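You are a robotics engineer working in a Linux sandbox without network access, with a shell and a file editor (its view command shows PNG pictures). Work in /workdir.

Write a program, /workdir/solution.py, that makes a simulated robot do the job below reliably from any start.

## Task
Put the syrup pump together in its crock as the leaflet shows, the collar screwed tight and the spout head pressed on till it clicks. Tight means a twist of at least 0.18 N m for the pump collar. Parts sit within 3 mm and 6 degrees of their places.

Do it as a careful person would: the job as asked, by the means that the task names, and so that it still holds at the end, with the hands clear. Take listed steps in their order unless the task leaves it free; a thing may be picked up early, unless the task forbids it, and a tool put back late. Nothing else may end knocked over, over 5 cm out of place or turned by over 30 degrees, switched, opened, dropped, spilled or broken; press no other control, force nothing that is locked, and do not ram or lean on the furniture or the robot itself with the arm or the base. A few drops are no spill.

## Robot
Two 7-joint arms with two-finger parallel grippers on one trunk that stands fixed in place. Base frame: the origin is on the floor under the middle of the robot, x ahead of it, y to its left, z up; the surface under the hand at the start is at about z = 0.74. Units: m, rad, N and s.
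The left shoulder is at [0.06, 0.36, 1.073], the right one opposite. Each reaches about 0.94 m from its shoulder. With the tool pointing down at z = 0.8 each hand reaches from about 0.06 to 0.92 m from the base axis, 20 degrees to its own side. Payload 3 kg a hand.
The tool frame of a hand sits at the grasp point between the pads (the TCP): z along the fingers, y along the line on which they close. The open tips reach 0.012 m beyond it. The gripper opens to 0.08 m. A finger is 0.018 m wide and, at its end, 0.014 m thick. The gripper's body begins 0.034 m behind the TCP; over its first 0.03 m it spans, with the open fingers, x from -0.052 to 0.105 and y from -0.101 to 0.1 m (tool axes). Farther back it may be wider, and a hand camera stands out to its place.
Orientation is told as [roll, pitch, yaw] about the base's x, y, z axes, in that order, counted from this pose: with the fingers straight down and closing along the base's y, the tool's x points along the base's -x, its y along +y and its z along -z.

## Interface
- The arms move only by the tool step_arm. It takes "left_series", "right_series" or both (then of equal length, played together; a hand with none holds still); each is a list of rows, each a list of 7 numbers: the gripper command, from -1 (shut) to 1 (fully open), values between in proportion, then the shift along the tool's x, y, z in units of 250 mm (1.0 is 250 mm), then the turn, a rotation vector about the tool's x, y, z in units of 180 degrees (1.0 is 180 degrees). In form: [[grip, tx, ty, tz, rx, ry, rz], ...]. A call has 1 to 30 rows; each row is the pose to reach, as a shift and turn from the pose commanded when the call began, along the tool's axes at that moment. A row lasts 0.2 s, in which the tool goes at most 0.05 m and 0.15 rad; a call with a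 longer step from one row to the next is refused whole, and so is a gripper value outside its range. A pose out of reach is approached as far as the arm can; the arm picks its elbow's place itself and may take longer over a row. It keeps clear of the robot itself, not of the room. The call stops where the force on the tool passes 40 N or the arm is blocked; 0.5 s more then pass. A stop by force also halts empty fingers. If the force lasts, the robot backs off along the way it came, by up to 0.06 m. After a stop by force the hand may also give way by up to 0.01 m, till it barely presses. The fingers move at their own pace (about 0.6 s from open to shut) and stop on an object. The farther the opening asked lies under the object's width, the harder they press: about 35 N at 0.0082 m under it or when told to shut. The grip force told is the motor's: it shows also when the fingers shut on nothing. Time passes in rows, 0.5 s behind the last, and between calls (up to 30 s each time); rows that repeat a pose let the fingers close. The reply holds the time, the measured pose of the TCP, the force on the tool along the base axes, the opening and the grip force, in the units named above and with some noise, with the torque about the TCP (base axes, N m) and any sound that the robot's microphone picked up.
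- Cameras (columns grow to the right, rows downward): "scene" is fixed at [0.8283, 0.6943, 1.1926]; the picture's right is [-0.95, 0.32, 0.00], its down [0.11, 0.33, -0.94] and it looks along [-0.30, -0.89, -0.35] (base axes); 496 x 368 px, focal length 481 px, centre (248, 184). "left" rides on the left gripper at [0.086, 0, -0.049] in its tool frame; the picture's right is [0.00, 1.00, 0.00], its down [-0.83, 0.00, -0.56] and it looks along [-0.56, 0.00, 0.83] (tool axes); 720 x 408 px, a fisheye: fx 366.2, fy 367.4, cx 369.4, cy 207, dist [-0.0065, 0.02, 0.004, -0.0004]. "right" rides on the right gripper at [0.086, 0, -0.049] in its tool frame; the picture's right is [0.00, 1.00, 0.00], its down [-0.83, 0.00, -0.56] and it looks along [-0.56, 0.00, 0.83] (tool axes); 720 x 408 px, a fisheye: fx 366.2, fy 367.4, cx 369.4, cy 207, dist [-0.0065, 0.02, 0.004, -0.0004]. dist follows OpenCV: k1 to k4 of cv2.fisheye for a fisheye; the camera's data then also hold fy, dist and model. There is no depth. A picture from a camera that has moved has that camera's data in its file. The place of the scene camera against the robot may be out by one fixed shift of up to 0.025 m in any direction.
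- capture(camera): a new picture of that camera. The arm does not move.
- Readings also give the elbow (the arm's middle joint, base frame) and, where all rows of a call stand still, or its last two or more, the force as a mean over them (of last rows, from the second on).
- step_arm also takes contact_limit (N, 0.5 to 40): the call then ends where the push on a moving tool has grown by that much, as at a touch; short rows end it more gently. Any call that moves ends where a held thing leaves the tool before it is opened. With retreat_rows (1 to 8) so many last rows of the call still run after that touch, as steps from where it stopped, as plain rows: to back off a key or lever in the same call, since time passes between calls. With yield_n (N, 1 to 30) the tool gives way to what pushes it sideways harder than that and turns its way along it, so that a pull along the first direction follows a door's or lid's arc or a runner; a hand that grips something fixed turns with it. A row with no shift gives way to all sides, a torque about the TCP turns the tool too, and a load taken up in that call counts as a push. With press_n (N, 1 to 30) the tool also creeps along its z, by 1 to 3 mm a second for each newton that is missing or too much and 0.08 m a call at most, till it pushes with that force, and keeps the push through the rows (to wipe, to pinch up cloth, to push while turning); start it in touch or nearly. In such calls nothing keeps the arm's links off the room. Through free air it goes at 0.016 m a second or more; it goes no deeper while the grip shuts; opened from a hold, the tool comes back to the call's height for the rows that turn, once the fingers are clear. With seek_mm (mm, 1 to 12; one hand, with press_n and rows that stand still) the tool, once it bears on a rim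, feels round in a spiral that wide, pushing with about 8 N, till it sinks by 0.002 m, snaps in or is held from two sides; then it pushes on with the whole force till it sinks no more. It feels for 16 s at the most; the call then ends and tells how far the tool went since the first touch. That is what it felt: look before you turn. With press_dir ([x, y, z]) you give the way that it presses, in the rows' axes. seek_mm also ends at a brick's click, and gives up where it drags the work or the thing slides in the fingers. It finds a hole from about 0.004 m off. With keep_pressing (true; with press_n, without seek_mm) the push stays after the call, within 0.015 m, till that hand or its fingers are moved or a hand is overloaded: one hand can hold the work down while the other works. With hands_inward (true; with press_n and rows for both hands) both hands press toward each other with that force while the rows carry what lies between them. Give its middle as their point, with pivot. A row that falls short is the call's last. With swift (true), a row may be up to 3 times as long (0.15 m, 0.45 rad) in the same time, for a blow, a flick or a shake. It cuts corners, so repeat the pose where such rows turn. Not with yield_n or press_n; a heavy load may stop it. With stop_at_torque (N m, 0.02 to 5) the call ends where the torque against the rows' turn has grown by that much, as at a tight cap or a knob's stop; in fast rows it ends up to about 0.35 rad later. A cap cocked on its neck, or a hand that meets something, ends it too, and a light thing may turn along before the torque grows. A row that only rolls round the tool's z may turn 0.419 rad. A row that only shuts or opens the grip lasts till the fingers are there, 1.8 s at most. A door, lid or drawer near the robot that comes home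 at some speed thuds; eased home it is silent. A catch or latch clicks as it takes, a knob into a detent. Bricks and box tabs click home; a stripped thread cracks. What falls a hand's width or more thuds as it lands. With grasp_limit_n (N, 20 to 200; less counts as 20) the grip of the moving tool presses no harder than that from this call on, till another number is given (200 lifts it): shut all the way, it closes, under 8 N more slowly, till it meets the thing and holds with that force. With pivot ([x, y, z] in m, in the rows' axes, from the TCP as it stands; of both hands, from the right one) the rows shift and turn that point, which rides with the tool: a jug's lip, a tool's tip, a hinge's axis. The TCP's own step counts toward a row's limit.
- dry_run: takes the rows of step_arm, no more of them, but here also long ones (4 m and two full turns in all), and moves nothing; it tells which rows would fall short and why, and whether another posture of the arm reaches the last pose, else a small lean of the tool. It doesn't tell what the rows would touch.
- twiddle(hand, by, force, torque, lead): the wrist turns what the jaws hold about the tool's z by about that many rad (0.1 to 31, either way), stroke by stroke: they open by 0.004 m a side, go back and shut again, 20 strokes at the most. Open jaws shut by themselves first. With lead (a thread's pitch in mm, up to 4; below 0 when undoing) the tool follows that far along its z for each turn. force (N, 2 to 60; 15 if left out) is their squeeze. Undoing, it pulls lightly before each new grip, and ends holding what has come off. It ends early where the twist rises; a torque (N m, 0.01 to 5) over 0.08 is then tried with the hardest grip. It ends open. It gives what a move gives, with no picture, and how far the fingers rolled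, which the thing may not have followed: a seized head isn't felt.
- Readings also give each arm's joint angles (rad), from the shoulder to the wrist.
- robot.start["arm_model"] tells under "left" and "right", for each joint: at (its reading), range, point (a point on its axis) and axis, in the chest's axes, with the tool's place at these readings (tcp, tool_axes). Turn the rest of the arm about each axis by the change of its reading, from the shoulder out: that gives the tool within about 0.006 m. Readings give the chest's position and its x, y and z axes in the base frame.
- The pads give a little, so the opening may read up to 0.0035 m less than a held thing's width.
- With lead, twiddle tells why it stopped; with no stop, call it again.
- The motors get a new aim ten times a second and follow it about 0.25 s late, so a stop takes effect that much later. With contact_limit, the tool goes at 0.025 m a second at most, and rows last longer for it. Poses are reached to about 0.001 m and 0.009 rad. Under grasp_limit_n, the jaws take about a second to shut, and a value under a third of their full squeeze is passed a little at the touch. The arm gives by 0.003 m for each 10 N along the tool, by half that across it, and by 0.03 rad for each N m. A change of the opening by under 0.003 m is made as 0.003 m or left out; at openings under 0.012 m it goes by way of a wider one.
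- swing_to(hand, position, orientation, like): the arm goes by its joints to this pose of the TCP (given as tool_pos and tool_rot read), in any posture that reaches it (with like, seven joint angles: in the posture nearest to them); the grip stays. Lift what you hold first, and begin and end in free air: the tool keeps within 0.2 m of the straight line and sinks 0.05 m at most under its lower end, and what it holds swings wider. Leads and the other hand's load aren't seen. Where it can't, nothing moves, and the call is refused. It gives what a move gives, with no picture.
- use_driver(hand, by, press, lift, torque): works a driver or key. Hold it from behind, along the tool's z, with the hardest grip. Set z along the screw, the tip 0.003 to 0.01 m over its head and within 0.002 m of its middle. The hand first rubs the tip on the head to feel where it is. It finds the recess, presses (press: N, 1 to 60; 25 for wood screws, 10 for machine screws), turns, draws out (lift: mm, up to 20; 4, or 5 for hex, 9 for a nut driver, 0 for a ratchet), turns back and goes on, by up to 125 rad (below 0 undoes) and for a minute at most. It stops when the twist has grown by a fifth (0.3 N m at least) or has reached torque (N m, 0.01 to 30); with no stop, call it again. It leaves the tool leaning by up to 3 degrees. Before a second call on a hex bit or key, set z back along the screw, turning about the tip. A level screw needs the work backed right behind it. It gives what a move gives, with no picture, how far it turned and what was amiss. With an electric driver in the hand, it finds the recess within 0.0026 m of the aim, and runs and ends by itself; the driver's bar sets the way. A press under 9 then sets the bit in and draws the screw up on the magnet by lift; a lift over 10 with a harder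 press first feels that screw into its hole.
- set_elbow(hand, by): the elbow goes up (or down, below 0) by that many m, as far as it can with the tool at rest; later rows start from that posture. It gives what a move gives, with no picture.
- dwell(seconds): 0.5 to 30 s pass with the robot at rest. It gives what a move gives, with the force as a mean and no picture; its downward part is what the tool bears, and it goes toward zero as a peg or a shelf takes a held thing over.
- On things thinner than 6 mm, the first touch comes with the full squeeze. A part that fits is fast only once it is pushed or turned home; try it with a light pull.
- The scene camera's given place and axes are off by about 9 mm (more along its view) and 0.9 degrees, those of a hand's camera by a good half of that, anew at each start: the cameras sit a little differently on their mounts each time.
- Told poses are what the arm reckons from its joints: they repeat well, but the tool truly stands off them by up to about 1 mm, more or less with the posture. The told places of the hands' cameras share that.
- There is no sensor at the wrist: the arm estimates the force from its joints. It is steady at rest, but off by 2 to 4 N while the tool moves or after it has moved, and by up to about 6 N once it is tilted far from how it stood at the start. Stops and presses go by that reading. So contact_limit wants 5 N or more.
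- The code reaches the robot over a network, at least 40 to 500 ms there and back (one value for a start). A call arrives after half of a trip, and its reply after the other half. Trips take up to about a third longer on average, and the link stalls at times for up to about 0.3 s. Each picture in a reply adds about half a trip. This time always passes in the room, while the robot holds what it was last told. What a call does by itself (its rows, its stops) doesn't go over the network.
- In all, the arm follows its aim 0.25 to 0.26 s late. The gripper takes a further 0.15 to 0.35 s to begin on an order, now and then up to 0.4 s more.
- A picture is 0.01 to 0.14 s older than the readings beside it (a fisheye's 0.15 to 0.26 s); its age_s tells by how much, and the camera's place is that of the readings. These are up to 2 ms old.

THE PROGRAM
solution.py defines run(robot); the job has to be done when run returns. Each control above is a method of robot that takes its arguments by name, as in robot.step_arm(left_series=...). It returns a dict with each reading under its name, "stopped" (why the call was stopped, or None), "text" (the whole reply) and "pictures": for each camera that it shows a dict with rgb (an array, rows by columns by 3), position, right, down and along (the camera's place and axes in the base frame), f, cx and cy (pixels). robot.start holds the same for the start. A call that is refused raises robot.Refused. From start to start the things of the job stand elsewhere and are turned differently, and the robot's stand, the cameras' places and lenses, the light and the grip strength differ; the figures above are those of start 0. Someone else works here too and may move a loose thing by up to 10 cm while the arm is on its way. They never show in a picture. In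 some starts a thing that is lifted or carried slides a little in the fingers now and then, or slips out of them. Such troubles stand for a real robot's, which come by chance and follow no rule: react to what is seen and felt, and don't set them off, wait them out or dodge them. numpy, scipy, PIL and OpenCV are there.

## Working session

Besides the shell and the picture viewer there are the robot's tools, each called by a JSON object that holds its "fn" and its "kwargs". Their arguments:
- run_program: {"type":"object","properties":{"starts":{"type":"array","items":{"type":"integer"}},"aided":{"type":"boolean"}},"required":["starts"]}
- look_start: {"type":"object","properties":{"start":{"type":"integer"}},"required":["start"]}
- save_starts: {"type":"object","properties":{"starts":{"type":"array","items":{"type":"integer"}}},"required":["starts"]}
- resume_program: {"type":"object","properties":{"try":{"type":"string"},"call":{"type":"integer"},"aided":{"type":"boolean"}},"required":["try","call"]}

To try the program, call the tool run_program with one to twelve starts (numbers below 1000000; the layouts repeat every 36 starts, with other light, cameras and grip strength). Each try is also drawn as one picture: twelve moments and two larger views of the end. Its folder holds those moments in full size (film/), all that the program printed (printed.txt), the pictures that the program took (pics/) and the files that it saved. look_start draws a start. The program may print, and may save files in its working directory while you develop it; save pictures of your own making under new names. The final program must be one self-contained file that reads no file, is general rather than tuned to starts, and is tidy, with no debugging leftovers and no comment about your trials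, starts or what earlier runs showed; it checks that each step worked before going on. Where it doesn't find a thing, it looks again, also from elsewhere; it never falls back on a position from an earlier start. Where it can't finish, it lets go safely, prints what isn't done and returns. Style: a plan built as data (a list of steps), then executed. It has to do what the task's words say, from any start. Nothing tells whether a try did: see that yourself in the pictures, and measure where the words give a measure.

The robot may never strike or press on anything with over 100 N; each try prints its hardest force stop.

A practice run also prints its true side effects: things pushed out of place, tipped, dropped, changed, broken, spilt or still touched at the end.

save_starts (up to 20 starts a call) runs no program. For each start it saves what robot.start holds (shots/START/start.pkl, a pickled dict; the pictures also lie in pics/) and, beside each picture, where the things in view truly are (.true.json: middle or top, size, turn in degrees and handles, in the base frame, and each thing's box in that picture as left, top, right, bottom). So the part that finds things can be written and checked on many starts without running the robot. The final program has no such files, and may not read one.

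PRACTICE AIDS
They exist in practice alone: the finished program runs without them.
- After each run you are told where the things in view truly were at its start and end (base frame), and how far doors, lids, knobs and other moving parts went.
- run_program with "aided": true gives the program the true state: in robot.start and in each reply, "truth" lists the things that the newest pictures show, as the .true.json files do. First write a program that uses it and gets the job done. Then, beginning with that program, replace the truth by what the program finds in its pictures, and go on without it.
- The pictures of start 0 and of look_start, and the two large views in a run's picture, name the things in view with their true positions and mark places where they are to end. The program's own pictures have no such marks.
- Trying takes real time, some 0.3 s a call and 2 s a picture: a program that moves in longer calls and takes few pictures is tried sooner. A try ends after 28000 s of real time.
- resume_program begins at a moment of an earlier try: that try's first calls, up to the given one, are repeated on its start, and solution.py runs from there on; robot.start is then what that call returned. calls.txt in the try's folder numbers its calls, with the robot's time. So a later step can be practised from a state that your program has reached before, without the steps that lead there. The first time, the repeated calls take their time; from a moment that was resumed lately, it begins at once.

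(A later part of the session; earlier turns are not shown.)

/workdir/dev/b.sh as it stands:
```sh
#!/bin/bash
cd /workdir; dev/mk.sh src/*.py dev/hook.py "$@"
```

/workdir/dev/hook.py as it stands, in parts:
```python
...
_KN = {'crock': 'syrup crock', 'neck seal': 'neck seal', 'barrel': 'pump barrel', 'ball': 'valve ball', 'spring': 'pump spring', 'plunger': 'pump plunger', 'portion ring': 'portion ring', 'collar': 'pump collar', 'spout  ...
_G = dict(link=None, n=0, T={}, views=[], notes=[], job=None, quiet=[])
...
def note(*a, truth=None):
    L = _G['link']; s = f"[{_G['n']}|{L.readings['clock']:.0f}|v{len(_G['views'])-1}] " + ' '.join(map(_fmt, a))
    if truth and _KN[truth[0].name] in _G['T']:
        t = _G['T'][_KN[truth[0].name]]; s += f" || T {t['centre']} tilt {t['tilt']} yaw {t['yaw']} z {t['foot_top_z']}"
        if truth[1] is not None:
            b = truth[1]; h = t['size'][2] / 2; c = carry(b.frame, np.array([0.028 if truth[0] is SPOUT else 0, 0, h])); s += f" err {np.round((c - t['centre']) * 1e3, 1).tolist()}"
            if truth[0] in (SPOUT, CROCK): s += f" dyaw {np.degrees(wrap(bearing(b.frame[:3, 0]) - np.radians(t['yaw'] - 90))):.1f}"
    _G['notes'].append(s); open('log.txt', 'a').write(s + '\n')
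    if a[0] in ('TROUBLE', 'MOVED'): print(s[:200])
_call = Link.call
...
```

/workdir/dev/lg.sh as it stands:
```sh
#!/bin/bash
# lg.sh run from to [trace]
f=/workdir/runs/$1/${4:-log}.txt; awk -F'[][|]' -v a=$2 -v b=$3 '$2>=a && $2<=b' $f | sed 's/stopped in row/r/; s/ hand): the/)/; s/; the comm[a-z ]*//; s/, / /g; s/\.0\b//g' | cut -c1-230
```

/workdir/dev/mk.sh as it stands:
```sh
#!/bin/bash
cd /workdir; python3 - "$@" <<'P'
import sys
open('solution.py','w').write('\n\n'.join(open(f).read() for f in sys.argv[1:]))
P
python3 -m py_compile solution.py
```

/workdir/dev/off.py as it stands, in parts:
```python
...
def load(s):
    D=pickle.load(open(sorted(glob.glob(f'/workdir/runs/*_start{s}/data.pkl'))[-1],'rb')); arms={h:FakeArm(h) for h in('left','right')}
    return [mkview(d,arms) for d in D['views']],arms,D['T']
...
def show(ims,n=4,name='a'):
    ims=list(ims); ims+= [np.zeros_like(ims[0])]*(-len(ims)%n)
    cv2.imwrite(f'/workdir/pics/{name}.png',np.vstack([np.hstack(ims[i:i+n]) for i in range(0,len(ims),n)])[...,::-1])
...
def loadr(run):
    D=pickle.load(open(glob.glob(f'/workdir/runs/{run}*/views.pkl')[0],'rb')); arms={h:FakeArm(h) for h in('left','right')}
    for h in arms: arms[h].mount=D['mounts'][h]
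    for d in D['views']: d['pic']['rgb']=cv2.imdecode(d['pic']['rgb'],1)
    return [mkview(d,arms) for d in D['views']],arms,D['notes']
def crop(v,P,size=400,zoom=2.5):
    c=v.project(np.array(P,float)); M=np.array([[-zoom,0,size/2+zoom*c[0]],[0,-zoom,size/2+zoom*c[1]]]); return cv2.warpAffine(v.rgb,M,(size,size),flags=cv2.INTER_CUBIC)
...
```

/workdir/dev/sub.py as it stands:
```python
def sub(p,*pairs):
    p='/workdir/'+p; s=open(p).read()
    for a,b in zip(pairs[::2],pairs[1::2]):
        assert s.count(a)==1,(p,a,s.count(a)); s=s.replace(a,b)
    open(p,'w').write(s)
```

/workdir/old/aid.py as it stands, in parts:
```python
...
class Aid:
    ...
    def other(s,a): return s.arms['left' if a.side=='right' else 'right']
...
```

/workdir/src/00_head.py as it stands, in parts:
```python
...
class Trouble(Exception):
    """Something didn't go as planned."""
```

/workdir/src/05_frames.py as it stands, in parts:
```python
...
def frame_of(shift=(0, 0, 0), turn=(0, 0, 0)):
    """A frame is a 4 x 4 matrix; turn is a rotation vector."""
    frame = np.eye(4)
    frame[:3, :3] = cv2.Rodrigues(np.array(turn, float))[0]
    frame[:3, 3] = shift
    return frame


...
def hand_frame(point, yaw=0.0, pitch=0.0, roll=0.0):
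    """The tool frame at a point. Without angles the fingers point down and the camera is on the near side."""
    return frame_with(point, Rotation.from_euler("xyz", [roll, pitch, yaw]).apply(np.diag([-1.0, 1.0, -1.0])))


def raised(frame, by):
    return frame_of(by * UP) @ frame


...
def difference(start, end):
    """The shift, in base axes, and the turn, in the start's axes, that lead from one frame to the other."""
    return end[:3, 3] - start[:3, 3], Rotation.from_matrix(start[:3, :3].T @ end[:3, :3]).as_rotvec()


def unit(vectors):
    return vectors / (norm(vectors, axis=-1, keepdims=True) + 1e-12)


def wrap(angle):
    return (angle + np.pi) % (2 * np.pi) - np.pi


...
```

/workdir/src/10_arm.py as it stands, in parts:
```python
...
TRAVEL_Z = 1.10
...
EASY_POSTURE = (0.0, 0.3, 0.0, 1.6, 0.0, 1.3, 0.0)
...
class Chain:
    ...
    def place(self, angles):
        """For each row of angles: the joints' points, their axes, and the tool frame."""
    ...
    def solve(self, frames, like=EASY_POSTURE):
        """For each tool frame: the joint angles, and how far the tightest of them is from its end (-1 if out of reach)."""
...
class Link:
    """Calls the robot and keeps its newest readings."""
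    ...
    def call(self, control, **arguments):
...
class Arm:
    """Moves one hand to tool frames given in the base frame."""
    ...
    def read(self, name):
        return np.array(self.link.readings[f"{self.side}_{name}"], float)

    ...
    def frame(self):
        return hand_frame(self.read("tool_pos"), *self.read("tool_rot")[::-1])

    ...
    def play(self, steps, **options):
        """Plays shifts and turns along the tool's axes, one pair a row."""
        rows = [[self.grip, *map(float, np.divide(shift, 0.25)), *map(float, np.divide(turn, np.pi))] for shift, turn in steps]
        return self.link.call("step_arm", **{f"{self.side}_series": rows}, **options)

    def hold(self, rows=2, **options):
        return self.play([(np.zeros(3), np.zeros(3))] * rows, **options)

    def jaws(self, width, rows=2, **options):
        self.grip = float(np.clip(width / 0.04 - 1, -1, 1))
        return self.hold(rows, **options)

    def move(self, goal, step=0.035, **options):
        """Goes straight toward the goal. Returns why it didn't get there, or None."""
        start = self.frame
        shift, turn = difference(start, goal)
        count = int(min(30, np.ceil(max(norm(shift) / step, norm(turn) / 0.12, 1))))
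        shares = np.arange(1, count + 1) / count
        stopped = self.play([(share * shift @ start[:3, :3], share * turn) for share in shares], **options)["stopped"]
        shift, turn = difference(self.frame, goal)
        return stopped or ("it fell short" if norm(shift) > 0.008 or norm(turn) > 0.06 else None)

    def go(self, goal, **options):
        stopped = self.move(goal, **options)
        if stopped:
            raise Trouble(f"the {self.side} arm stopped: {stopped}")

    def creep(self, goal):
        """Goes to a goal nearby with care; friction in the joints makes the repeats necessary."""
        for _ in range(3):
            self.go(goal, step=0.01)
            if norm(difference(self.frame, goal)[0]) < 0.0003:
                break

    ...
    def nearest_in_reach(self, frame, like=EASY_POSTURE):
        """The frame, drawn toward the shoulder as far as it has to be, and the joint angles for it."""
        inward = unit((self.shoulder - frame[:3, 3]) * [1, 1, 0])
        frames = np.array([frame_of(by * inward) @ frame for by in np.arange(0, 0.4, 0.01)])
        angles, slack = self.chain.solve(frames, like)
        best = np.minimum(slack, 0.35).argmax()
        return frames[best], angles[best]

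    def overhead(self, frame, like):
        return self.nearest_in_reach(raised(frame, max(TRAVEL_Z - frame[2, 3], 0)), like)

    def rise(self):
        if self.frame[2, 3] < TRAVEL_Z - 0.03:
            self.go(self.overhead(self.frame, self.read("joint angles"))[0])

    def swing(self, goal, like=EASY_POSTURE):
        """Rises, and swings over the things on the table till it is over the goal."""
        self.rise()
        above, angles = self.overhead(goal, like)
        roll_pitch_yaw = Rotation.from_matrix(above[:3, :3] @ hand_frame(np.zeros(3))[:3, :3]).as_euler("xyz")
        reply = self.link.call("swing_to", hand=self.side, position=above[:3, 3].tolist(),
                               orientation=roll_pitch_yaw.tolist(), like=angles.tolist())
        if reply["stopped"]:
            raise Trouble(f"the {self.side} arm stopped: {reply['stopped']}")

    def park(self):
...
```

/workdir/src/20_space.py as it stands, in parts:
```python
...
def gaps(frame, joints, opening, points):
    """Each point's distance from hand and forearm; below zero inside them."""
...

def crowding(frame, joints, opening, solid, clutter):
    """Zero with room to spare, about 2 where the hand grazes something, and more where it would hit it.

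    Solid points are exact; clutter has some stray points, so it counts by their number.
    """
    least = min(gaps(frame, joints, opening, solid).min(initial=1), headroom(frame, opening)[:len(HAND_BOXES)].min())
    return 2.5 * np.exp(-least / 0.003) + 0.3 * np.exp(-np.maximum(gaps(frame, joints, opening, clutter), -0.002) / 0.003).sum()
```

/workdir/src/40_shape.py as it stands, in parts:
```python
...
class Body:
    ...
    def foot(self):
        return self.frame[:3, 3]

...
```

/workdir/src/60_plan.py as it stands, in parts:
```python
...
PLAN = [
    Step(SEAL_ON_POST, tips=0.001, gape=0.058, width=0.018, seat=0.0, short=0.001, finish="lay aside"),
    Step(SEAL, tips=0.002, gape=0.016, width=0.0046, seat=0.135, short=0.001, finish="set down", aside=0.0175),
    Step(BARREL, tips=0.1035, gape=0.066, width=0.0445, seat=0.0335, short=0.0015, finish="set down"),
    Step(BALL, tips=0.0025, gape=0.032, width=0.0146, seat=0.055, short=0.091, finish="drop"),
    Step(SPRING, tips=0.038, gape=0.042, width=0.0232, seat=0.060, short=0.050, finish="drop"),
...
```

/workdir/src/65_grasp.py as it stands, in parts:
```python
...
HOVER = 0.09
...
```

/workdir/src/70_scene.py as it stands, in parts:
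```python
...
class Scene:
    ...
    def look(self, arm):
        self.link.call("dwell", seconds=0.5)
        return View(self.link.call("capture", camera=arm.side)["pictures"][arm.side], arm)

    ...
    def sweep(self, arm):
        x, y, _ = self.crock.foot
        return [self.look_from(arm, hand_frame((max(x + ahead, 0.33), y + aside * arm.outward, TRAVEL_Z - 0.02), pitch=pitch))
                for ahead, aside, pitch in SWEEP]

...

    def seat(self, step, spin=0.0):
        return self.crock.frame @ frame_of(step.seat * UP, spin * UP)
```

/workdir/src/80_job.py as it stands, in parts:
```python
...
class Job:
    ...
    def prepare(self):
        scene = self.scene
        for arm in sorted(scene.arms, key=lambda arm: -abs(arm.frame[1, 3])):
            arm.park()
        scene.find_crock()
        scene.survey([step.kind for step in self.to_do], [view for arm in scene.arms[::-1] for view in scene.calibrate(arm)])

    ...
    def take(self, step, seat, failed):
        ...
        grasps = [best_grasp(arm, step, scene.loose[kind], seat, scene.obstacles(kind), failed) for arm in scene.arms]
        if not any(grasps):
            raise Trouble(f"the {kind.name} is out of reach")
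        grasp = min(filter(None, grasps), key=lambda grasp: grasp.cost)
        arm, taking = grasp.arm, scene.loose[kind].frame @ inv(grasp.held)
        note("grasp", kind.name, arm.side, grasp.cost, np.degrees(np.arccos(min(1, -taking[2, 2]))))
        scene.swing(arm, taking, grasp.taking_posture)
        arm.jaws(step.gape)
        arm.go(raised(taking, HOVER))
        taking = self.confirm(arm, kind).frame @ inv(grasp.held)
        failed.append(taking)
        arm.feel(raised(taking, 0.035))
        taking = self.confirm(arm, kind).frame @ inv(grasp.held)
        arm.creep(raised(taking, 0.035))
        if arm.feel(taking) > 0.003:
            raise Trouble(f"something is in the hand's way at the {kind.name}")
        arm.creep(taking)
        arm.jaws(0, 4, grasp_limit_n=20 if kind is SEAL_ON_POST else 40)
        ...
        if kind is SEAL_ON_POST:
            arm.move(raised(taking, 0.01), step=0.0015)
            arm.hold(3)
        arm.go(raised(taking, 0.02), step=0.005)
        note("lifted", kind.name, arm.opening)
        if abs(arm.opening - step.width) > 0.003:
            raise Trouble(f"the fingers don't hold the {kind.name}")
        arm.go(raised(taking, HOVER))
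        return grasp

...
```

View /workdir/pics/a.png

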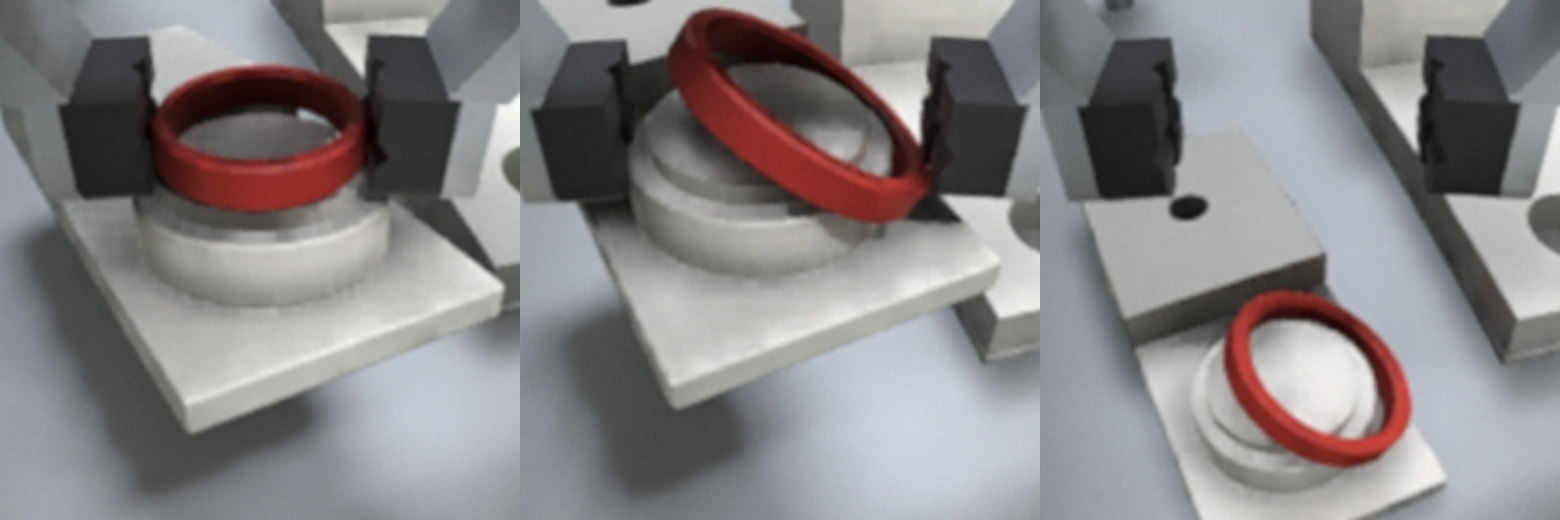

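```bash
cd /workdir; cat > dev/x1.py <<'E'
def run(robot):
    link = Link(robot); _G['link'] = link
    link.readings['arm_model'] = _pk.load(open('/workdir/shots/4/start.pkl', 'rb'))['arm_model']
    arm = min((Arm(link, s) for s in ('left', 'right')), key=lambda a: a.frame[2, 3]); arm.grip = 0.058 / 0.04 - 1
    arm.hold(1); rng = np.random.default_rng(1)
    def st():
        t = _G['T']['neck seal']; return f"(tip{(arm.frame[2, 3] - 0.768) * 1e3:.1f} w{arm.opening * 1e3:.0f} z{(t['centre'][2] - 0.759) * 1e3:.0f} t{t['tilt']} r{(_G['T']['valve rest']['centre'][2] - 0.75) * 1e3:.0f})"
    home = arm.frame
    global note
    note = lambda *a, **k: None
    for tips, speed, force in TRIALS:
        t = _G['T']['neck seal']
        if t['tilt'] > 3 or t['centre'][2] > 0.7605: print('not seated', t['centre'], t['tilt']); break
        g = home.copy(); g[:3, 3] = [*(t['centre'][:2] + rng.uniform(-0.0005, 0.0005, 2)), 0.768]
        arm.creep(raised(g, 0.012)); arm.creep(raised(g, tips / 1e3)); s = f'{tips} {speed} {force}: '
        arm.jaws(0, 4, grasp_limit_n=force); s += st()
        arm.move(raised(g, 0.02), step=speed / 1e3); s += ' pop' + st()
        arm.hold(3)
        arm.move(raised(g, 0.02), step=0.005); s += ' end' + st()
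        print(s)
        t = _G['T']['neck seal']
        if t['centre'][2] > 0.768:
            if t['tilt'] > 15 and t['tilt'] < 165: break
            g[:2, 3] += np.array(_G['T']['valve rest']['centre'][:2]) + Rotation.from_euler('z', _G['T']['valve rest']['yaw'], degrees=True).apply([0.032, 0, 0])[:2] - t['centre'][:2]
            arm.creep(raised(g, 0.02 - (t['centre'][2] - 0.7645))); arm.jaws(0.03, 3)
        arm.jaws(0.058, 4)
TRIALS = [(0.5, 20, 20), (0.5, 20, 40), (0.5, 20, 200)] * 4
E
dev/b.sh dev/x1.py
```

```text
(no output)
```

{"fn": "resume_program", "kwargs": {"try": "runs/033_start4", "call": 134, "aided": true}}

```text
start 4: the program ran to its end; ended at 223 s after 23 calls; force stops 0; side effects: none; picture: runs/037_start4/film.png
truly, at the start (base frame, m): neck seal middle [0.489, 0.115, 0.759], turned -79.0 degrees; pump barrel middle [0.47, 0.351, 0.796], turned 50.0 degrees; valve ball middle [0.524, -0.119, 0.748], turned -144.0 degrees; pump spring middle [0.581, -0.089, 0.765], turned 151.0 degrees; pump plunger middle [0.411, 0.086, 0.779], turned -30.0 degrees; portion ring middle [0.451, -0.214, 0.747], turned -31.0 degrees; pump collar middle [0.428, 0.009, 0.752], turned -13.0 degrees; spout head middle [0.544, -0.242, 0.755], turned -88.0 degrees; drying block middle [0.57, 0.205, 0.765], turned -90.0 degrees; valve rest middle [0.483, 0.146, 0.75], turned -79.0 degrees; syrup crock middle [0.55, 0.0, 0.809], turned -90.0 degrees; hopper seal middle [0.508, 0.516, 0.747], turned -90.0 degrees; teal muesli card middle [0.412, 0.515, 0.771], turned -90.0 degrees; syrup pump leaflet middle [0.854, 0.028, 0.873], turned -83.0 degrees; hopper lid middle [0.626, 0.558, 0.754], turned -90.0 degrees; orange granola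 card middle [0.368, 0.515, 0.771], turned -90.0 degrees
truly, at the end (base frame, m): neck seal middle [0.496, 0.114, 0.758], turned -78.0 degrees; pump barrel middle [0.47, 0.351, 0.796], turned 50.0 degrees; valve ball middle [0.524, -0.119, 0.748], turned -144.0 degrees; pump spring middle [0.581, -0.089, 0.765], turned 151.0 degrees; pump plunger middle [0.411, 0.086, 0.779], turned -30.0 degrees; portion ring middle [0.451, -0.214, 0.747], turned -31.0 degrees; pump collar middle [0.428, 0.009, 0.752], turned -13.0 degrees; spout head middle [0.544, -0.242, 0.755], turned -88.0 degrees; valve rest middle [0.482, 0.147, 0.75], turned -79.0 degrees; syrup crock middle [0.55, 0.0, 0.809], turned -90.0 degrees; drying block middle [0.57, 0.205, 0.765], turned -90.0 degrees; orange granola card middle [0.368, 0.515, 0.771], turned -90.0 degrees; teal muesli card middle [0.412, 0.515, 0.771], turned -90.0 degrees; syrup pump leaflet middle [0.854, 0.028, 0.873], turned -83.0 degrees; card holder middle [0.39, 0.515, 0.751], turned -90.0 degrees; wheel housing middle [0.508, 0.608, 0.77], turned -90.0 degrees
0.5 20 20: (tip0.7 w40 z0 t0 r0) pop(tip20.4 w28 z2 t7 r0) end(tip20.3 w0 z0 t0 r0)
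0.5 20 40: (tip0.6 w39 z0 t1 r0) pop(tip19.6 w0 z1 t19 r0) end(tip19.7 w0 z-1 t29 r0)
not seated [0.496, 0.114, 0.758] 29
```

```bash
cd /workdir; python3 - <<'E'
import sys; sys.path.insert(0,'dev')
from sub import sub
sub('dev/x1.py',"""arm.move(raised(g, 0.02), step=speed / 1e3); s += ' pop' + st()
        arm.hold(3)
        arm.move(raised(g, 0.02), step=0.005); s += ' end' + st()""","""arm.move(raised(g, 0.007), step=speed / 1e3); s += ' pop' + st()
        arm.hold(3)
        if arm.opening < 0.024: arm.move(raised(g, 0.02), step=0.005)
        s += ' end' + st()""","TRIALS = [(0.5, 20, 20), (0.5, 20, 40), (0.5, 20, 200)] * 4","TRIALS = [(2, 0.3, 20), (1.5, 0.3, 20), (2.5, 0.3, 20)] * 4")
E
dev/b.sh dev/x1.py
```

```text
(no output)
```

{"fn": "resume_program", "kwargs": {"try": "runs/033_start4", "call": 134, "aided": true}}

```text
start 4: the program ran to its end; ended at 252 s after 41 calls; force stops 0; side effects: sy seal is still touched; picture: runs/038_start4/film.png
truly, at the start (base frame, m): neck seal middle [0.489, 0.115, 0.759], turned -79.0 degrees; pump barrel middle [0.47, 0.351, 0.796], turned 50.0 degrees; valve ball middle [0.524, -0.119, 0.748], turned -144.0 degrees; pump spring middle [0.581, -0.089, 0.765], turned 151.0 degrees; pump plunger middle [0.411, 0.086, 0.779], turned -30.0 degrees; portion ring middle [0.451, -0.214, 0.747], turned -31.0 degrees; pump collar middle [0.428, 0.009, 0.752], turned -13.0 degrees; spout head middle [0.544, -0.242, 0.755], turned -88.0 degrees; drying block middle [0.57, 0.205, 0.765], turned -90.0 degrees; valve rest middle [0.483, 0.146, 0.75], turned -79.0 degrees; syrup crock middle [0.55, 0.0, 0.809], turned -90.0 degrees; hopper seal middle [0.508, 0.516, 0.747], turned -90.0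 degrees; teal muesli card middle [0.412, 0.515, 0.771], turned -90.0 degrees; syrup pump leaflet middle [0.854, 0.028, 0.873], turned -83.0 degrees; hopper lid middle [0.626, 0.558, 0.754], turned -90.0 degrees; orange granola card middle [0.368, 0.515, 0.771], turned -90.0 degrees
truly, at the end (base frame, m): neck seal middle [0.503, 0.109, 0.772], turned -92.0 degrees; pump barrel middle [0.47, 0.351, 0.796], turned 50.0 degrees; valve ball middle [0.524, -0.119, 0.748], turned -144.0 degrees; pump spring middle [0.581, -0.089, 0.765], turned 151.0 degrees; pump plunger middle [0.411, 0.086, 0.779], turned -30.0 degrees; portion ring middle [0.451, -0.214, 0.747], turned -31.0 degrees; pump collar middle [0.428, 0.009, 0.752], turned -13.0 degrees; spout head middle [0.544, -0.242, 0.755], turned -88.0 degrees; valve rest middle [0.478, 0.147, 0.75], turned -84.0 degrees; syrup crock middle [0.55, 0.0, 0.809], turned -90.0 degrees; drying block middle [0.57, 0.205, 0.765], turned -90.0 degrees; orange granola card middle [0.368, 0.515, 0.771], turned -90.0 degrees; teal muesli card middle [0.412, 0.515, 0.771], turned -90.0 degrees; syrup pump leaflet middle [0.854, 0.028, 0.873], turned -83.0 degrees; card holder middle [0.39, 0.515, 0.751], turned -90.0 degrees; wheel housing middle [0.508, 0.608, 0.77], turned -90.0 degrees
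2 0.3 20: (tip2.4 w39 z0 t0 r0) pop(tip6.2 w24 z5 t0 r0) end(tip19.8 w18 z19 t0 r0)
1.5 0.3 20: (tip1.4 w40 z0 t0 r0) pop(tip5.3 w24 z7 t5 r0) end(tip20.0 w18 z20 t2 r0)
2.5 0.3 20: (tip2.8 w39 z0 t0 r0) pop(tip6.2 w20 z-2 t34 r0) end(tip20.3 w6 z13 t27 r0)
```

```bash
cd /workdir; dev/lg.sh 033_start9 335 999 | cut -c1-150; python3 - <<'E'
exec(open('/workdir/dev/off.py').read())
V,a,N=loadr('033_start9')
ix=[i for i,v in enumerate(V) if v.d['n']>341]; print(ix)
ims=[crop(V[i],[0.547,0.131,0.759],260,2) for i in ix[2:14]]
show(ims,6)
E
```

```text
[336|446|v66] shut barrel 0.044 38.3
[338|446|v67] gripped barrel 0.691 [0.2 -0.1 0] || T [0.502 0.065 0.796] tilt 0 yaw 113 z [0.74 0.852] err [0.4 -0.1 0]
[339|448|v67] lifted barrel 0.044
[340|449|v67]   stop step_arm r 3 (right) held thing left the toolNone [0.5025 0.0648 0.9462] [-0.1 -0.8 0] 0.034
[340|449|v67] TROUBLE the right arm stopped: r 3 (right) held thing left the tool|| T [0.515 0.082 0.802] tilt 19 yaw 108 z [0.738 0.865]
[341|450|v67] MOVED pump barrel [0.515 0.082 0.802] [0.547 0.131 0.759] 86
[400|514|v81] found barrel 0.4353 0.06 [0.2 -0.2 0.7]
[400|514|v81] found ball 0.9508 0.9604 [0.7327 -0.0941 0.74]
[400|514|v81] found spring 0.5356 0.7547 [0.6647 0.2537 0.74]
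[400|514|v81] found plunger 0.6428 0.7916 [0.6538 0.0032 0.74]
[400|514|v81] found collar 0.8758 0.9028 [0.3778 -0.2483 0.74]
[400|514|v81] found portion ring 0.7969 0.8224 [0.6514 -0.2211 0.74]
[400|514|v81] found spout head 0.7189 0.7795 [0.507 -0.1887 0.74]
[400|514|v81] stand 32 0.1854
[400|514|v81] TROUBLE the barrel is not to be seen || T [0.547 0.131 0.759] tilt 86 yaw 143 z [0.723 0.794]
[458|580|v95] found barrel 0.4351 0.05794 [0.2 0.1 0.7]
[458|580|v95] found ball 0.9502 0.9538 [0.7326 -0.0941 0.74]
[458|580|v95] found spring 0.5255 0.7806 [0.6646 0.2536 0.74]
[458|580|v95] found plunger 0.6444 0.7878 [0.6538 0.0035 0.74]
[458|580|v95] found collar 0.8697 0.886 [0.3777 -0.2484 0.74]
[458|580|v95] found portion ring 0.7969 0.8141 [0.6515 -0.221 0.74]
[458|580|v95] found spout head 0.7546 0.7848 [0.5069 -0.1887 0.74]
[458|580|v95] stand 32 0.3238
[458|580|v95] TROUBLE the barrel is not to be seen || T [0.547 0.131 0.759] tilt 86 yaw 143 z [0.723 0.794]
[516|642|v109] found barrel 0.4302 0.05845 [0.2 -0.2 0.7]
[516|642|v109] found ball 0.9513 0.9587 [0.7327 -0.0942 0.74]
[516|642|v109] found spring 0.5324 0.7768 [0.6646 0.2535 0.74]
[516|642|v109] found plunger 0.6428 0.7795 [0.6538 0.0032 0.74]
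[516|642|v109] found collar 0.8758 0.8922 [0.3776 -0.2484 0.74]
[516|642|v109] found portion ring 0.7995 0.8244 [0.6513 -0.221 0.74]
[516|642|v109] found spout head 0.7214 0.7854 [0.5069 -0.1886 0.74]
[516|642|v109] stand 32 0.1939
[68, 69, 70, 71, 72, 73, 74, 75, 76, 77, 78, 79, 80, 81, 82, 83, 84, 85, 86, 87, 88, 89, 90, 91, 92, 93, 94, 95, 96, 97, 98, 99, 100, 101, 102, 103, 104, 105, 106, 107, 108, 109]
```

View /workdir/pics/a.png

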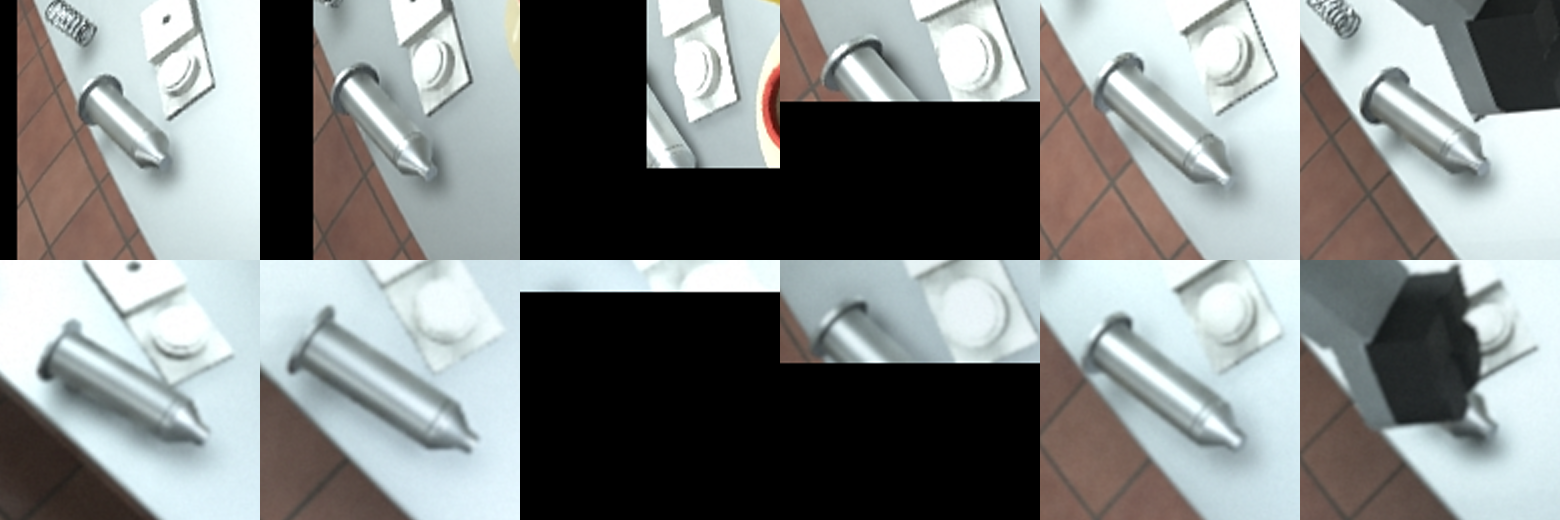

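```bash
cd /workdir; python3 - <<'E'
import sys; sys.path.insert(0,'dev')
from sub import sub
sub('src/10_arm.py',
'''    def swing(self, goal, like=EASY_POSTURE):
        """Rises, and swings over the things on the table till it is over the goal."""
        self.rise()
        above, angles = self.overhead(goal, like)
        roll_pitch_yaw = Rotation.from_matrix(above[:3, :3] @ hand_frame(np.zeros(3))[:3, :3]).as_euler("xyz")
        reply = self.link.call("swing_to", hand=self.side, position=above[:3, 3].tolist(),
                               orientation=roll_pitch_yaw.tolist(), like=angles.tolist())
        if reply["stopped"]:
            raise Trouble(f"the {self.side} arm stopped: {reply['stopped']}")
''','''    def arc(self, start, end, like):
        """Tool frames, one a row, and their joint points, on a level way along which the joints turn evenly."""
        now = self.read("joint angles")
        first, last = self.chain.solve(start[None], now)[0][0], self.chain.solve(end[None], like)[0][0]
        first[6] = now[6] + wrap(first[6] - now[6])
        shares = np.linspace(0, 1, 300)[:, None]
        joints, _, frames = self.chain.place(first + shares * (last - first))
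        frames[:, 2, 3] = np.linspace(start[2, 3], end[2, 3], len(frames))
        frames[-1] = end
        moves = [difference(*pair) for pair in zip(frames, frames[1:])]
        time = np.cumsum([0] + [max(norm(shift) / 0.04, norm(turn) / 0.12) for shift, turn in moves])
        rows = np.minimum(np.searchsorted(time, np.linspace(0, time[-1], int(time[-1]) + 2)[1:]), len(frames) - 1)
        rows[-1] = len(frames) - 1
        return frames[rows], joints[rows]

    def swing(self, goal, like=EASY_POSTURE):
        """Rises, and swings over the things on the table till it is over the goal."""
        self.rise()
        self.follow(self.arc(self.frame, *self.overhead(goal, like))[0])
        note("swung", self.side, self.read("joint angles")[2] * 100, np.abs(self.read("joint angles") - self.overhead(goal, like)[1]).max())
''',
'''        start = self.frame
        shift, turn = difference(start, goal)
        count = int(min(30, np.ceil(max(norm(shift) / step, norm(turn) / 0.12, 1))))
        shares = np.arange(1, count + 1) / count
        stopped = self.play([(share * shift @ start[:3, :3], share * turn) for share in shares], **options)["stopped"]
        shift, turn = difference(self.frame, goal)
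        return stopped or ("it fell short" if norm(shift) > 0.008 or norm(turn) > 0.06 else None)

    def go(self, goal, **options):
        stopped = self.move(goal, **options)
        if stopped:
            raise Trouble(f"the {self.side} arm stopped: {stopped}")
''','''        return self.visit(line(self.frame, goal, step), **options)

    def follow(self, frames):
        for first in range(0, len(frames), 30):
            stopped = self.visit(frames[first:first + 30])
            if stopped:
                raise Trouble(f"the {self.side} arm stopped: {stopped}")

    def go(self, goal, step=0.035):
        self.follow(line(self.frame, goal, step))
''',
'''    def move(self, goal, step=0.035, **options):
        """Goes straight toward the goal. Returns why it didn't get there, or None."""
''','''    def visit(self, frames, **options):
        """Goes through the frames, one a row. Returns why it didn't get to the last, or None."""
        start = self.frame
        moves = [difference(start, frame) for frame in frames]
        stopped = self.play([(shift @ start[:3, :3], turn) for shift, turn in moves], **options)["stopped"]
        shift, turn = difference(self.frame, frames[-1])
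        return stopped or ("it fell short" if norm(shift) > 0.008 or norm(turn) > 0.06 else None)

    def move(self, goal, step=0.035, **options):
''')
sub('src/05_frames.py','''def unit(vectors):''','''def line(start, end, step):
    """Up to 30 frames, about step apart, that lead straight from one frame to the other."""
    shift, turn = difference(start, end)
    count = int(min(30, np.ceil(max(norm(shift) / step, norm(turn) / 0.12, 1))))
    return np.array([frame_of(share * shift) @ start @ frame_of(turn=share * turn) for share in np.arange(1, count + 1) / count])


def unit(vectors):''')
sub('src/70_scene.py','''    def seat(self, step, spin=0.0):''','''    def carry_over(self, arm, goal, like):
        """Carries what the hand holds to over the goal, as low as the things on the way allow."""
        obstacles = self.obstacles(None)
        for z in np.arange(max(goal[2, 3], arm.frame[2, 3]), max(goal[2, 3], TRAVEL_Z) + 0.03, 0.03):
            start, end = (raised(frame, z - frame[2, 3]) for frame in (arm.frame, goal))
            start, end = arm.nearest_in_reach(start, arm.read("joint angles"))[0], arm.nearest_in_reach(end, like)[0]
            frames, joints = arm.arc(start, end, like)
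            if all(crowding(*row, 0.08, *obstacles, margin=0.015) < 1 for row in zip(frames[:-1], joints)):
                break
        note("carry", z, goal[2, 3], len(frames))
        arm.follow(np.vstack([line(arm.frame, start, 0.035), frames]))

    def seat(self, step, spin=0.0):''')
sub('src/20_space.py','def crowding(frame, joints, opening, solid, clutter):','def crowding(frame, joints, opening, solid, clutter, margin=0.0):',
'''    return 2.5 * np.exp(-least / 0.003) + 0.3 * np.exp(-np.maximum(gaps(frame, joints, opening, clutter), -0.002) / 0.003).sum()''',
'''    near = np.maximum(gaps(frame, joints, opening, clutter) - margin, -0.002)
    return 2.5 * np.exp((margin - least) / 0.003) + 0.3 * np.exp(-near / 0.003).sum()''')
sub('src/80_job.py','''        arm.go(raised(taking, HOVER))
        return grasp''','''        return grasp''')
E
cat > dev/x2.py <<'E'
def run(robot):
    job = Job(robot); scene = job.scene
    job.prepare(); rng = np.random.default_rng(int(scene.crock.foot[0] * 1e6))
    out = []
    for step in [PLAN[k] for k in (2, 8, 7, 6, 5, 4, 3)]:
        job.to_do = [step]
        try:
            t = _G['T'][_KN[step.kind.name]]
            if step.kind not in scene.loose or norm(np.array(t['centre'][:2]) - scene.loose[step.kind].foot[:2]) > 0.035: continue
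            grasp = job.take(step, scene.seat(step), []); arm = grasp.arm
            home = raised(scene.seat(step, grasp.spin) @ inv(grasp.held), 0.178 - step.seat)
            was = arm.follow
            def follow(frames):
                k = int(len(frames) * rng.uniform(0.1, 0.8)) + 1; frames = frames[:k + 2][:30]; start = arm.frame
                rows = [[arm.grip if i < k - 2 else float(step.gape / 0.04 - 1), *map(float, s @ start[:3, :3] / 0.25), *map(float, t / np.pi)] for i, (s, t) in enumerate(difference(start, f) for f in frames)]
                job.link.call('step_arm', **{arm.side + '_series': rows})
            arm.follow = follow
            scene.carry_over(arm, home, grasp.putting_posture); arm.follow = was
            p = arm.frame[:3, 3]; arm.jaws(0.08); arm.rise(); job.link.call('dwell', seconds=3); scene.look(arm)
            t = _G['T'][_KN[step.kind.name]]; out.append(f"{step.kind.name[:5]} z{p[2] - 0.74:.2f} d{norm(p[:2] - t['centre'][:2]):.2f} t{t['tilt']} z{t['centre'][2]}")
        except Trouble as e:
            note('TROUBLE', e)
            for arm in scene.arms: arm.jaws(0.08); arm.rise()
    print('; '.join(out))
    note('final sweep')
    for arm in scene.arms: scene.sweep(arm)
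    _pk.dump(dict(views=_G['views'], mounts={a.side: a.mount for a in scene.arms}, notes=_G['notes']), open('views.pkl', 'wb'))
E
sed -i "s/if a\[0\] in ('TROUBLE', 'MOVED'): print/if a[0] in ('TROUBLE',): print/" dev/hook.py; dev/b.sh dev/x2.py
```

```text
(no output)
```

{"fn": "run_program", "kwargs": {"starts": [2,5,7,12], "aided": true}}

```text
start 2: the program ran to its end; ended at 513 s after 332 calls; force stops 1, the hardest at 40 N; side effects: none; picture: runs/039_start2/film.png
truly, at the start (base frame, m): neck seal middle [0.603, 0.05, 0.759], turned -126.0 degrees; pump barrel middle [0.676, 0.023, 0.796], turned 145.0 degrees; valve ball middle [0.861, 0.131, 0.748], turned -150.0 degrees; pump spring middle [0.686, 0.242, 0.765], turned 145.0 degrees; pump plunger middle [0.465, -0.075, 0.779], turned 151.0 degrees; portion ring middle [0.474, -0.003, 0.747], turned 25.0 degrees; pump collar middle [0.506, -0.214, 0.752], turned -141.0 degrees; spout head middle [0.345, -0.137, 0.755], turned 62.0 degrees; syrup crock middle [0.601, -0.106, 0.809], turned -135.0 degrees; valve rest middle [0.622, 0.076, 0.75], turned -126.0 degrees; syrup pump leaflet middle [0.838, -0.32, 0.873], turned -140.0 degrees; drying block middle [0.76, 0.025, 0.765], turned -135.0 degrees
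truly, at the end (base frame, m): neck seal middle [0.603, 0.05, 0.759], turned -126.0 degrees; pump barrel middle [0.677, 0.023, 0.796], turned 146.0 degrees; pump spring middle [0.737, 0.062, 0.751], turned -44.0 degrees; pump plunger middle [0.378, 0.026, 0.746], turned -125.0 degrees; portion ring middle [0.536, -0.074, 0.753], turned 143.0 degrees; pump collar middle [0.509, -0.22, 0.752], turned -143.0 degrees; spout head middle [0.532, -0.165, 0.755], turned -82.0 degrees; syrup crock middle [0.601, -0.106, 0.809], turned -135.0 degrees
[207|329|v39] TROUBLE something is in the hand's way at the collar
barre z0.29 d0.03 t0 z0.796; spout z0.20 d0.13 t180 z0.755; porti z0.19 d0.03 t90 z0.753; plung z0.24 d0.23 t104 z0.746; sprin z0.23 d0.15 t90 z0.751; ball z0.20 d0.02 t38 z0.748

start 5: the program ran to its end; ended at 501 s after 319 calls; force stops 0; side effects: none; picture: runs/039_start5/film.png
truly, at the start (base frame, m): neck seal middle [0.593, 0.14, 0.759], turned -158.0 degrees; pump barrel middle [0.758, 0.23, 0.796], turned 86.0 degrees; valve ball middle [0.675, -0.078, 0.748], turned 60.0 degrees; pump spring middle [0.802, -0.063, 0.765], turned -24.0 degrees; pump plunger middle [0.534, 0.092, 0.779], turned -96.0 degrees; portion ring middle [0.383, -0.103, 0.747], turned -123.0 degrees; pump collar middle [0.429, -0.205, 0.752], turned 100.0 degrees; spout head middle [0.436, 0.063, 0.755], turned -97.0 degrees; syrup crock middle [0.601, -0.035, 0.809], turned -135.0 degrees; valve rest middle [0.623, 0.152, 0.75], turned -158.0 degrees; drying block middle [0.76, 0.095, 0.765], turned -135.0 degrees; syrup pump leaflet middle [0.82, -0.257, 0.873], turned -130.0 degrees
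truly, at the end (base frame, m): neck seal middle [0.593, 0.139, 0.759], turned -156.0 degrees; pump barrel middle [0.682, 0.128, 0.759], turned 139.0 degrees; valve ball middle [0.675, -0.078, 0.748], turned 60.0 degrees; pump spring middle [0.722, -0.014, 0.765], turned -26.0 degrees; pump plunger middle [0.512, 0.115, 0.749], turned 23.0 degrees; portion ring middle [0.482, -0.215, 0.747], turned 16.0 degrees; pump collar middle [0.425, -0.208, 0.752], turned 99.0 degrees; spout head middle [0.401, -0.015, 0.755], turned -89.0 degrees; syrup crock middle [0.601, -0.035, 0.809], turned -135.0 degrees
[149|225|v31] TROUBLE the spout head is not where it was
[266|435|v49] TROUBLE something is in the hand's way at the ball
barre z0.29 d0.06 t86 z0.759; porti z0.19 d0.16 t180 z0.747; colla z0.21 d0.04 t0 z0.752; plung z0.24 d0.15 t97 z0.749; sprin z0.23 d0.09 t0 z0.765

start 7: the program ran to its end; ended at 514 s after 326 calls; force stops 0; side effects: none; picture: runs/039_start7/film.png
truly, at the start (base frame, m): neck seal middle [0.525, 0.156, 0.759], turned -70.0 degrees; pump barrel middle [0.784, 0.258, 0.796], turned -47.0 degrees; valve ball middle [0.438, 0.193, 0.748], turned 121.0 degrees; pump spring middle [0.469, 0.317, 0.765], turned -8.0 degrees; pump plunger middle [0.701, 0.164, 0.779], turned -158.0 degrees; portion ring middle [0.461, 0.04, 0.747], turned -17.0 degrees; pump collar middle [0.693, -0.165, 0.752], turned 83.0 degrees; spout head middle [0.551, -0.103, 0.755], turned 128.0 degrees; drying block middle [0.62, 0.255, 0.765], turned -90.0 degrees; syrup pump leaflet middle [0.867, -0.031, 0.873], turned -85.0 degrees; syrup crock middle [0.6, 0.05, 0.809], turned -90.0 degrees; valve rest middle [0.514, 0.187, 0.75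], turned -70.0 degrees; teal muesli card middle [0.462, 0.565, 0.771], turned -90.0 degrees; hopper seal middle [0.558, 0.566, 0.747], turned -90.0 degrees; orange granola card middle [0.418, 0.565, 0.771], turned -90.0 degrees; card holder middle [0.44, 0.565, 0.751], turned -90.0 degrees
truly, at the end (base frame, m): neck seal middle [0.525, 0.156, 0.759], turned -70.0 degrees; pump barrel middle [0.679, 0.106, 0.796], turned 30.0 degrees; valve ball middle [0.44, 0.192, 0.748], turned 122.0 degrees; pump spring middle [0.504, 0.321, 0.751], turned -80.0 degrees; pump plunger middle [0.701, 0.164, 0.779], turned -158.0 degrees; portion ring middle [0.515, -0.041, 0.747], turned 80.0 degrees; pump collar middle [0.713, -0.2, 0.752], turned 122.0 degrees; spout head middle [0.597, -0.133, 0.755], turned 2.0 degrees; orange granola card middle [0.418, 0.565, 0.771], turned -90.0 degrees; syrup crock middle [0.6, 0.05, 0.809], turned -90.0 degrees; teal muesli card middle [0.462, 0.565, 0.771], turned -90.0 degrees; card holder middle [0.44, 0.565, 0.751], turned -90.0 degrees; valve rest middle [0.514, 0.187, 0.75], turned -70.0 degrees; wheel knob middle [0.45, 0.678, 0.75], turned -90.0 degrees; hopper seal middle [0.558, 0.566, 0.747], turned -90.0 degrees; wheel housing middle [0.558, 0.658, 0.77], turned -90.0 degrees
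[226|366|v43] TROUBLE something is in the hand's way at the plunger
barre z0.29 d0.04 t0 z0.796; spout z0.20 d0.07 t180 z0.755; porti z0.19 d0.08 t180 z0.747; colla z0.21 d0.19 t0 z0.752; sprin z0.23 d0.03 t90 z0.751; ball z0.19 d0.02 t1 z0.748

start 12: the program ran to its end; ended at 456 s after 322 calls; force stops 0; side effects: sy plunger on the floor; picture: runs/039_start12/film.png
truly, at the start (base frame, m): neck seal middle [0.728, 0.192, 0.759], turned -137.0 degrees; pump barrel middle [0.873, 0.232, 0.796], turned -58.0 degrees; valve ball middle [0.504, 0.158, 0.748], turned 0.0 degrees; pump spring middle [0.599, 0.229, 0.765], turned 91.0 degrees; pump plunger middle [0.593, 0.095, 0.779], turned 145.0 degrees; portion ring middle [0.539, 0.108, 0.747], turned 120.0 degrees; pump collar middle [0.528, -0.1, 0.752], turned 102.0 degrees; spout head middle [0.578, -0.154, 0.755], turned 135.0 degrees; syrup pump leaflet middle [0.741, -0.224, 0.873], turned -140.0 degrees; syrup crock middle [0.636, 0.0, 0.809], turned -135.0 degrees; valve rest middle [0.752, 0.214, 0.75], turned -137.0 degrees
truly, at the end (base frame, m): neck seal middle [0.729, 0.192, 0.759], turned -137.0 degrees; pump barrel middle [1.092, 0.263, 0.758], turned 85.0 degrees; valve ball middle [0.504, 0.158, 0.748], turned 0.0 degrees; pump spring middle [0.538, 0.196, 0.751], turned -136.0 degrees; pump plunger middle [0.386, 0.266, 0.009], turned -79.0 degrees; portion ring middle [0.543, 0.111, 0.747], turned 115.0 degrees; pump collar middle [0.554, -0.082, 0.752], turned 115.0 degrees; spout head middle [0.506, 0.088, 0.758], turned 143.0 degrees; syrup crock middle [0.636, 0.0, 0.809], turned -135.0 degrees; syrup pump leaflet middle [0.741, -0.224, 0.873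], turned -140.0 degrees
[179|251|v35] TROUBLE something is in the hand's way at the portion ring
[270|404|v49] TROUBLE something is in the hand's way at the ball
barre z0.29 d0.36 t86 z0.758; spout z0.20 d0.21 t86 z0.758; colla z0.21 d0.03 t0 z0.752; plung z0.25 d0.36 t97 z0.009; sprin z0.23 d0.18 t90 z0.751
```

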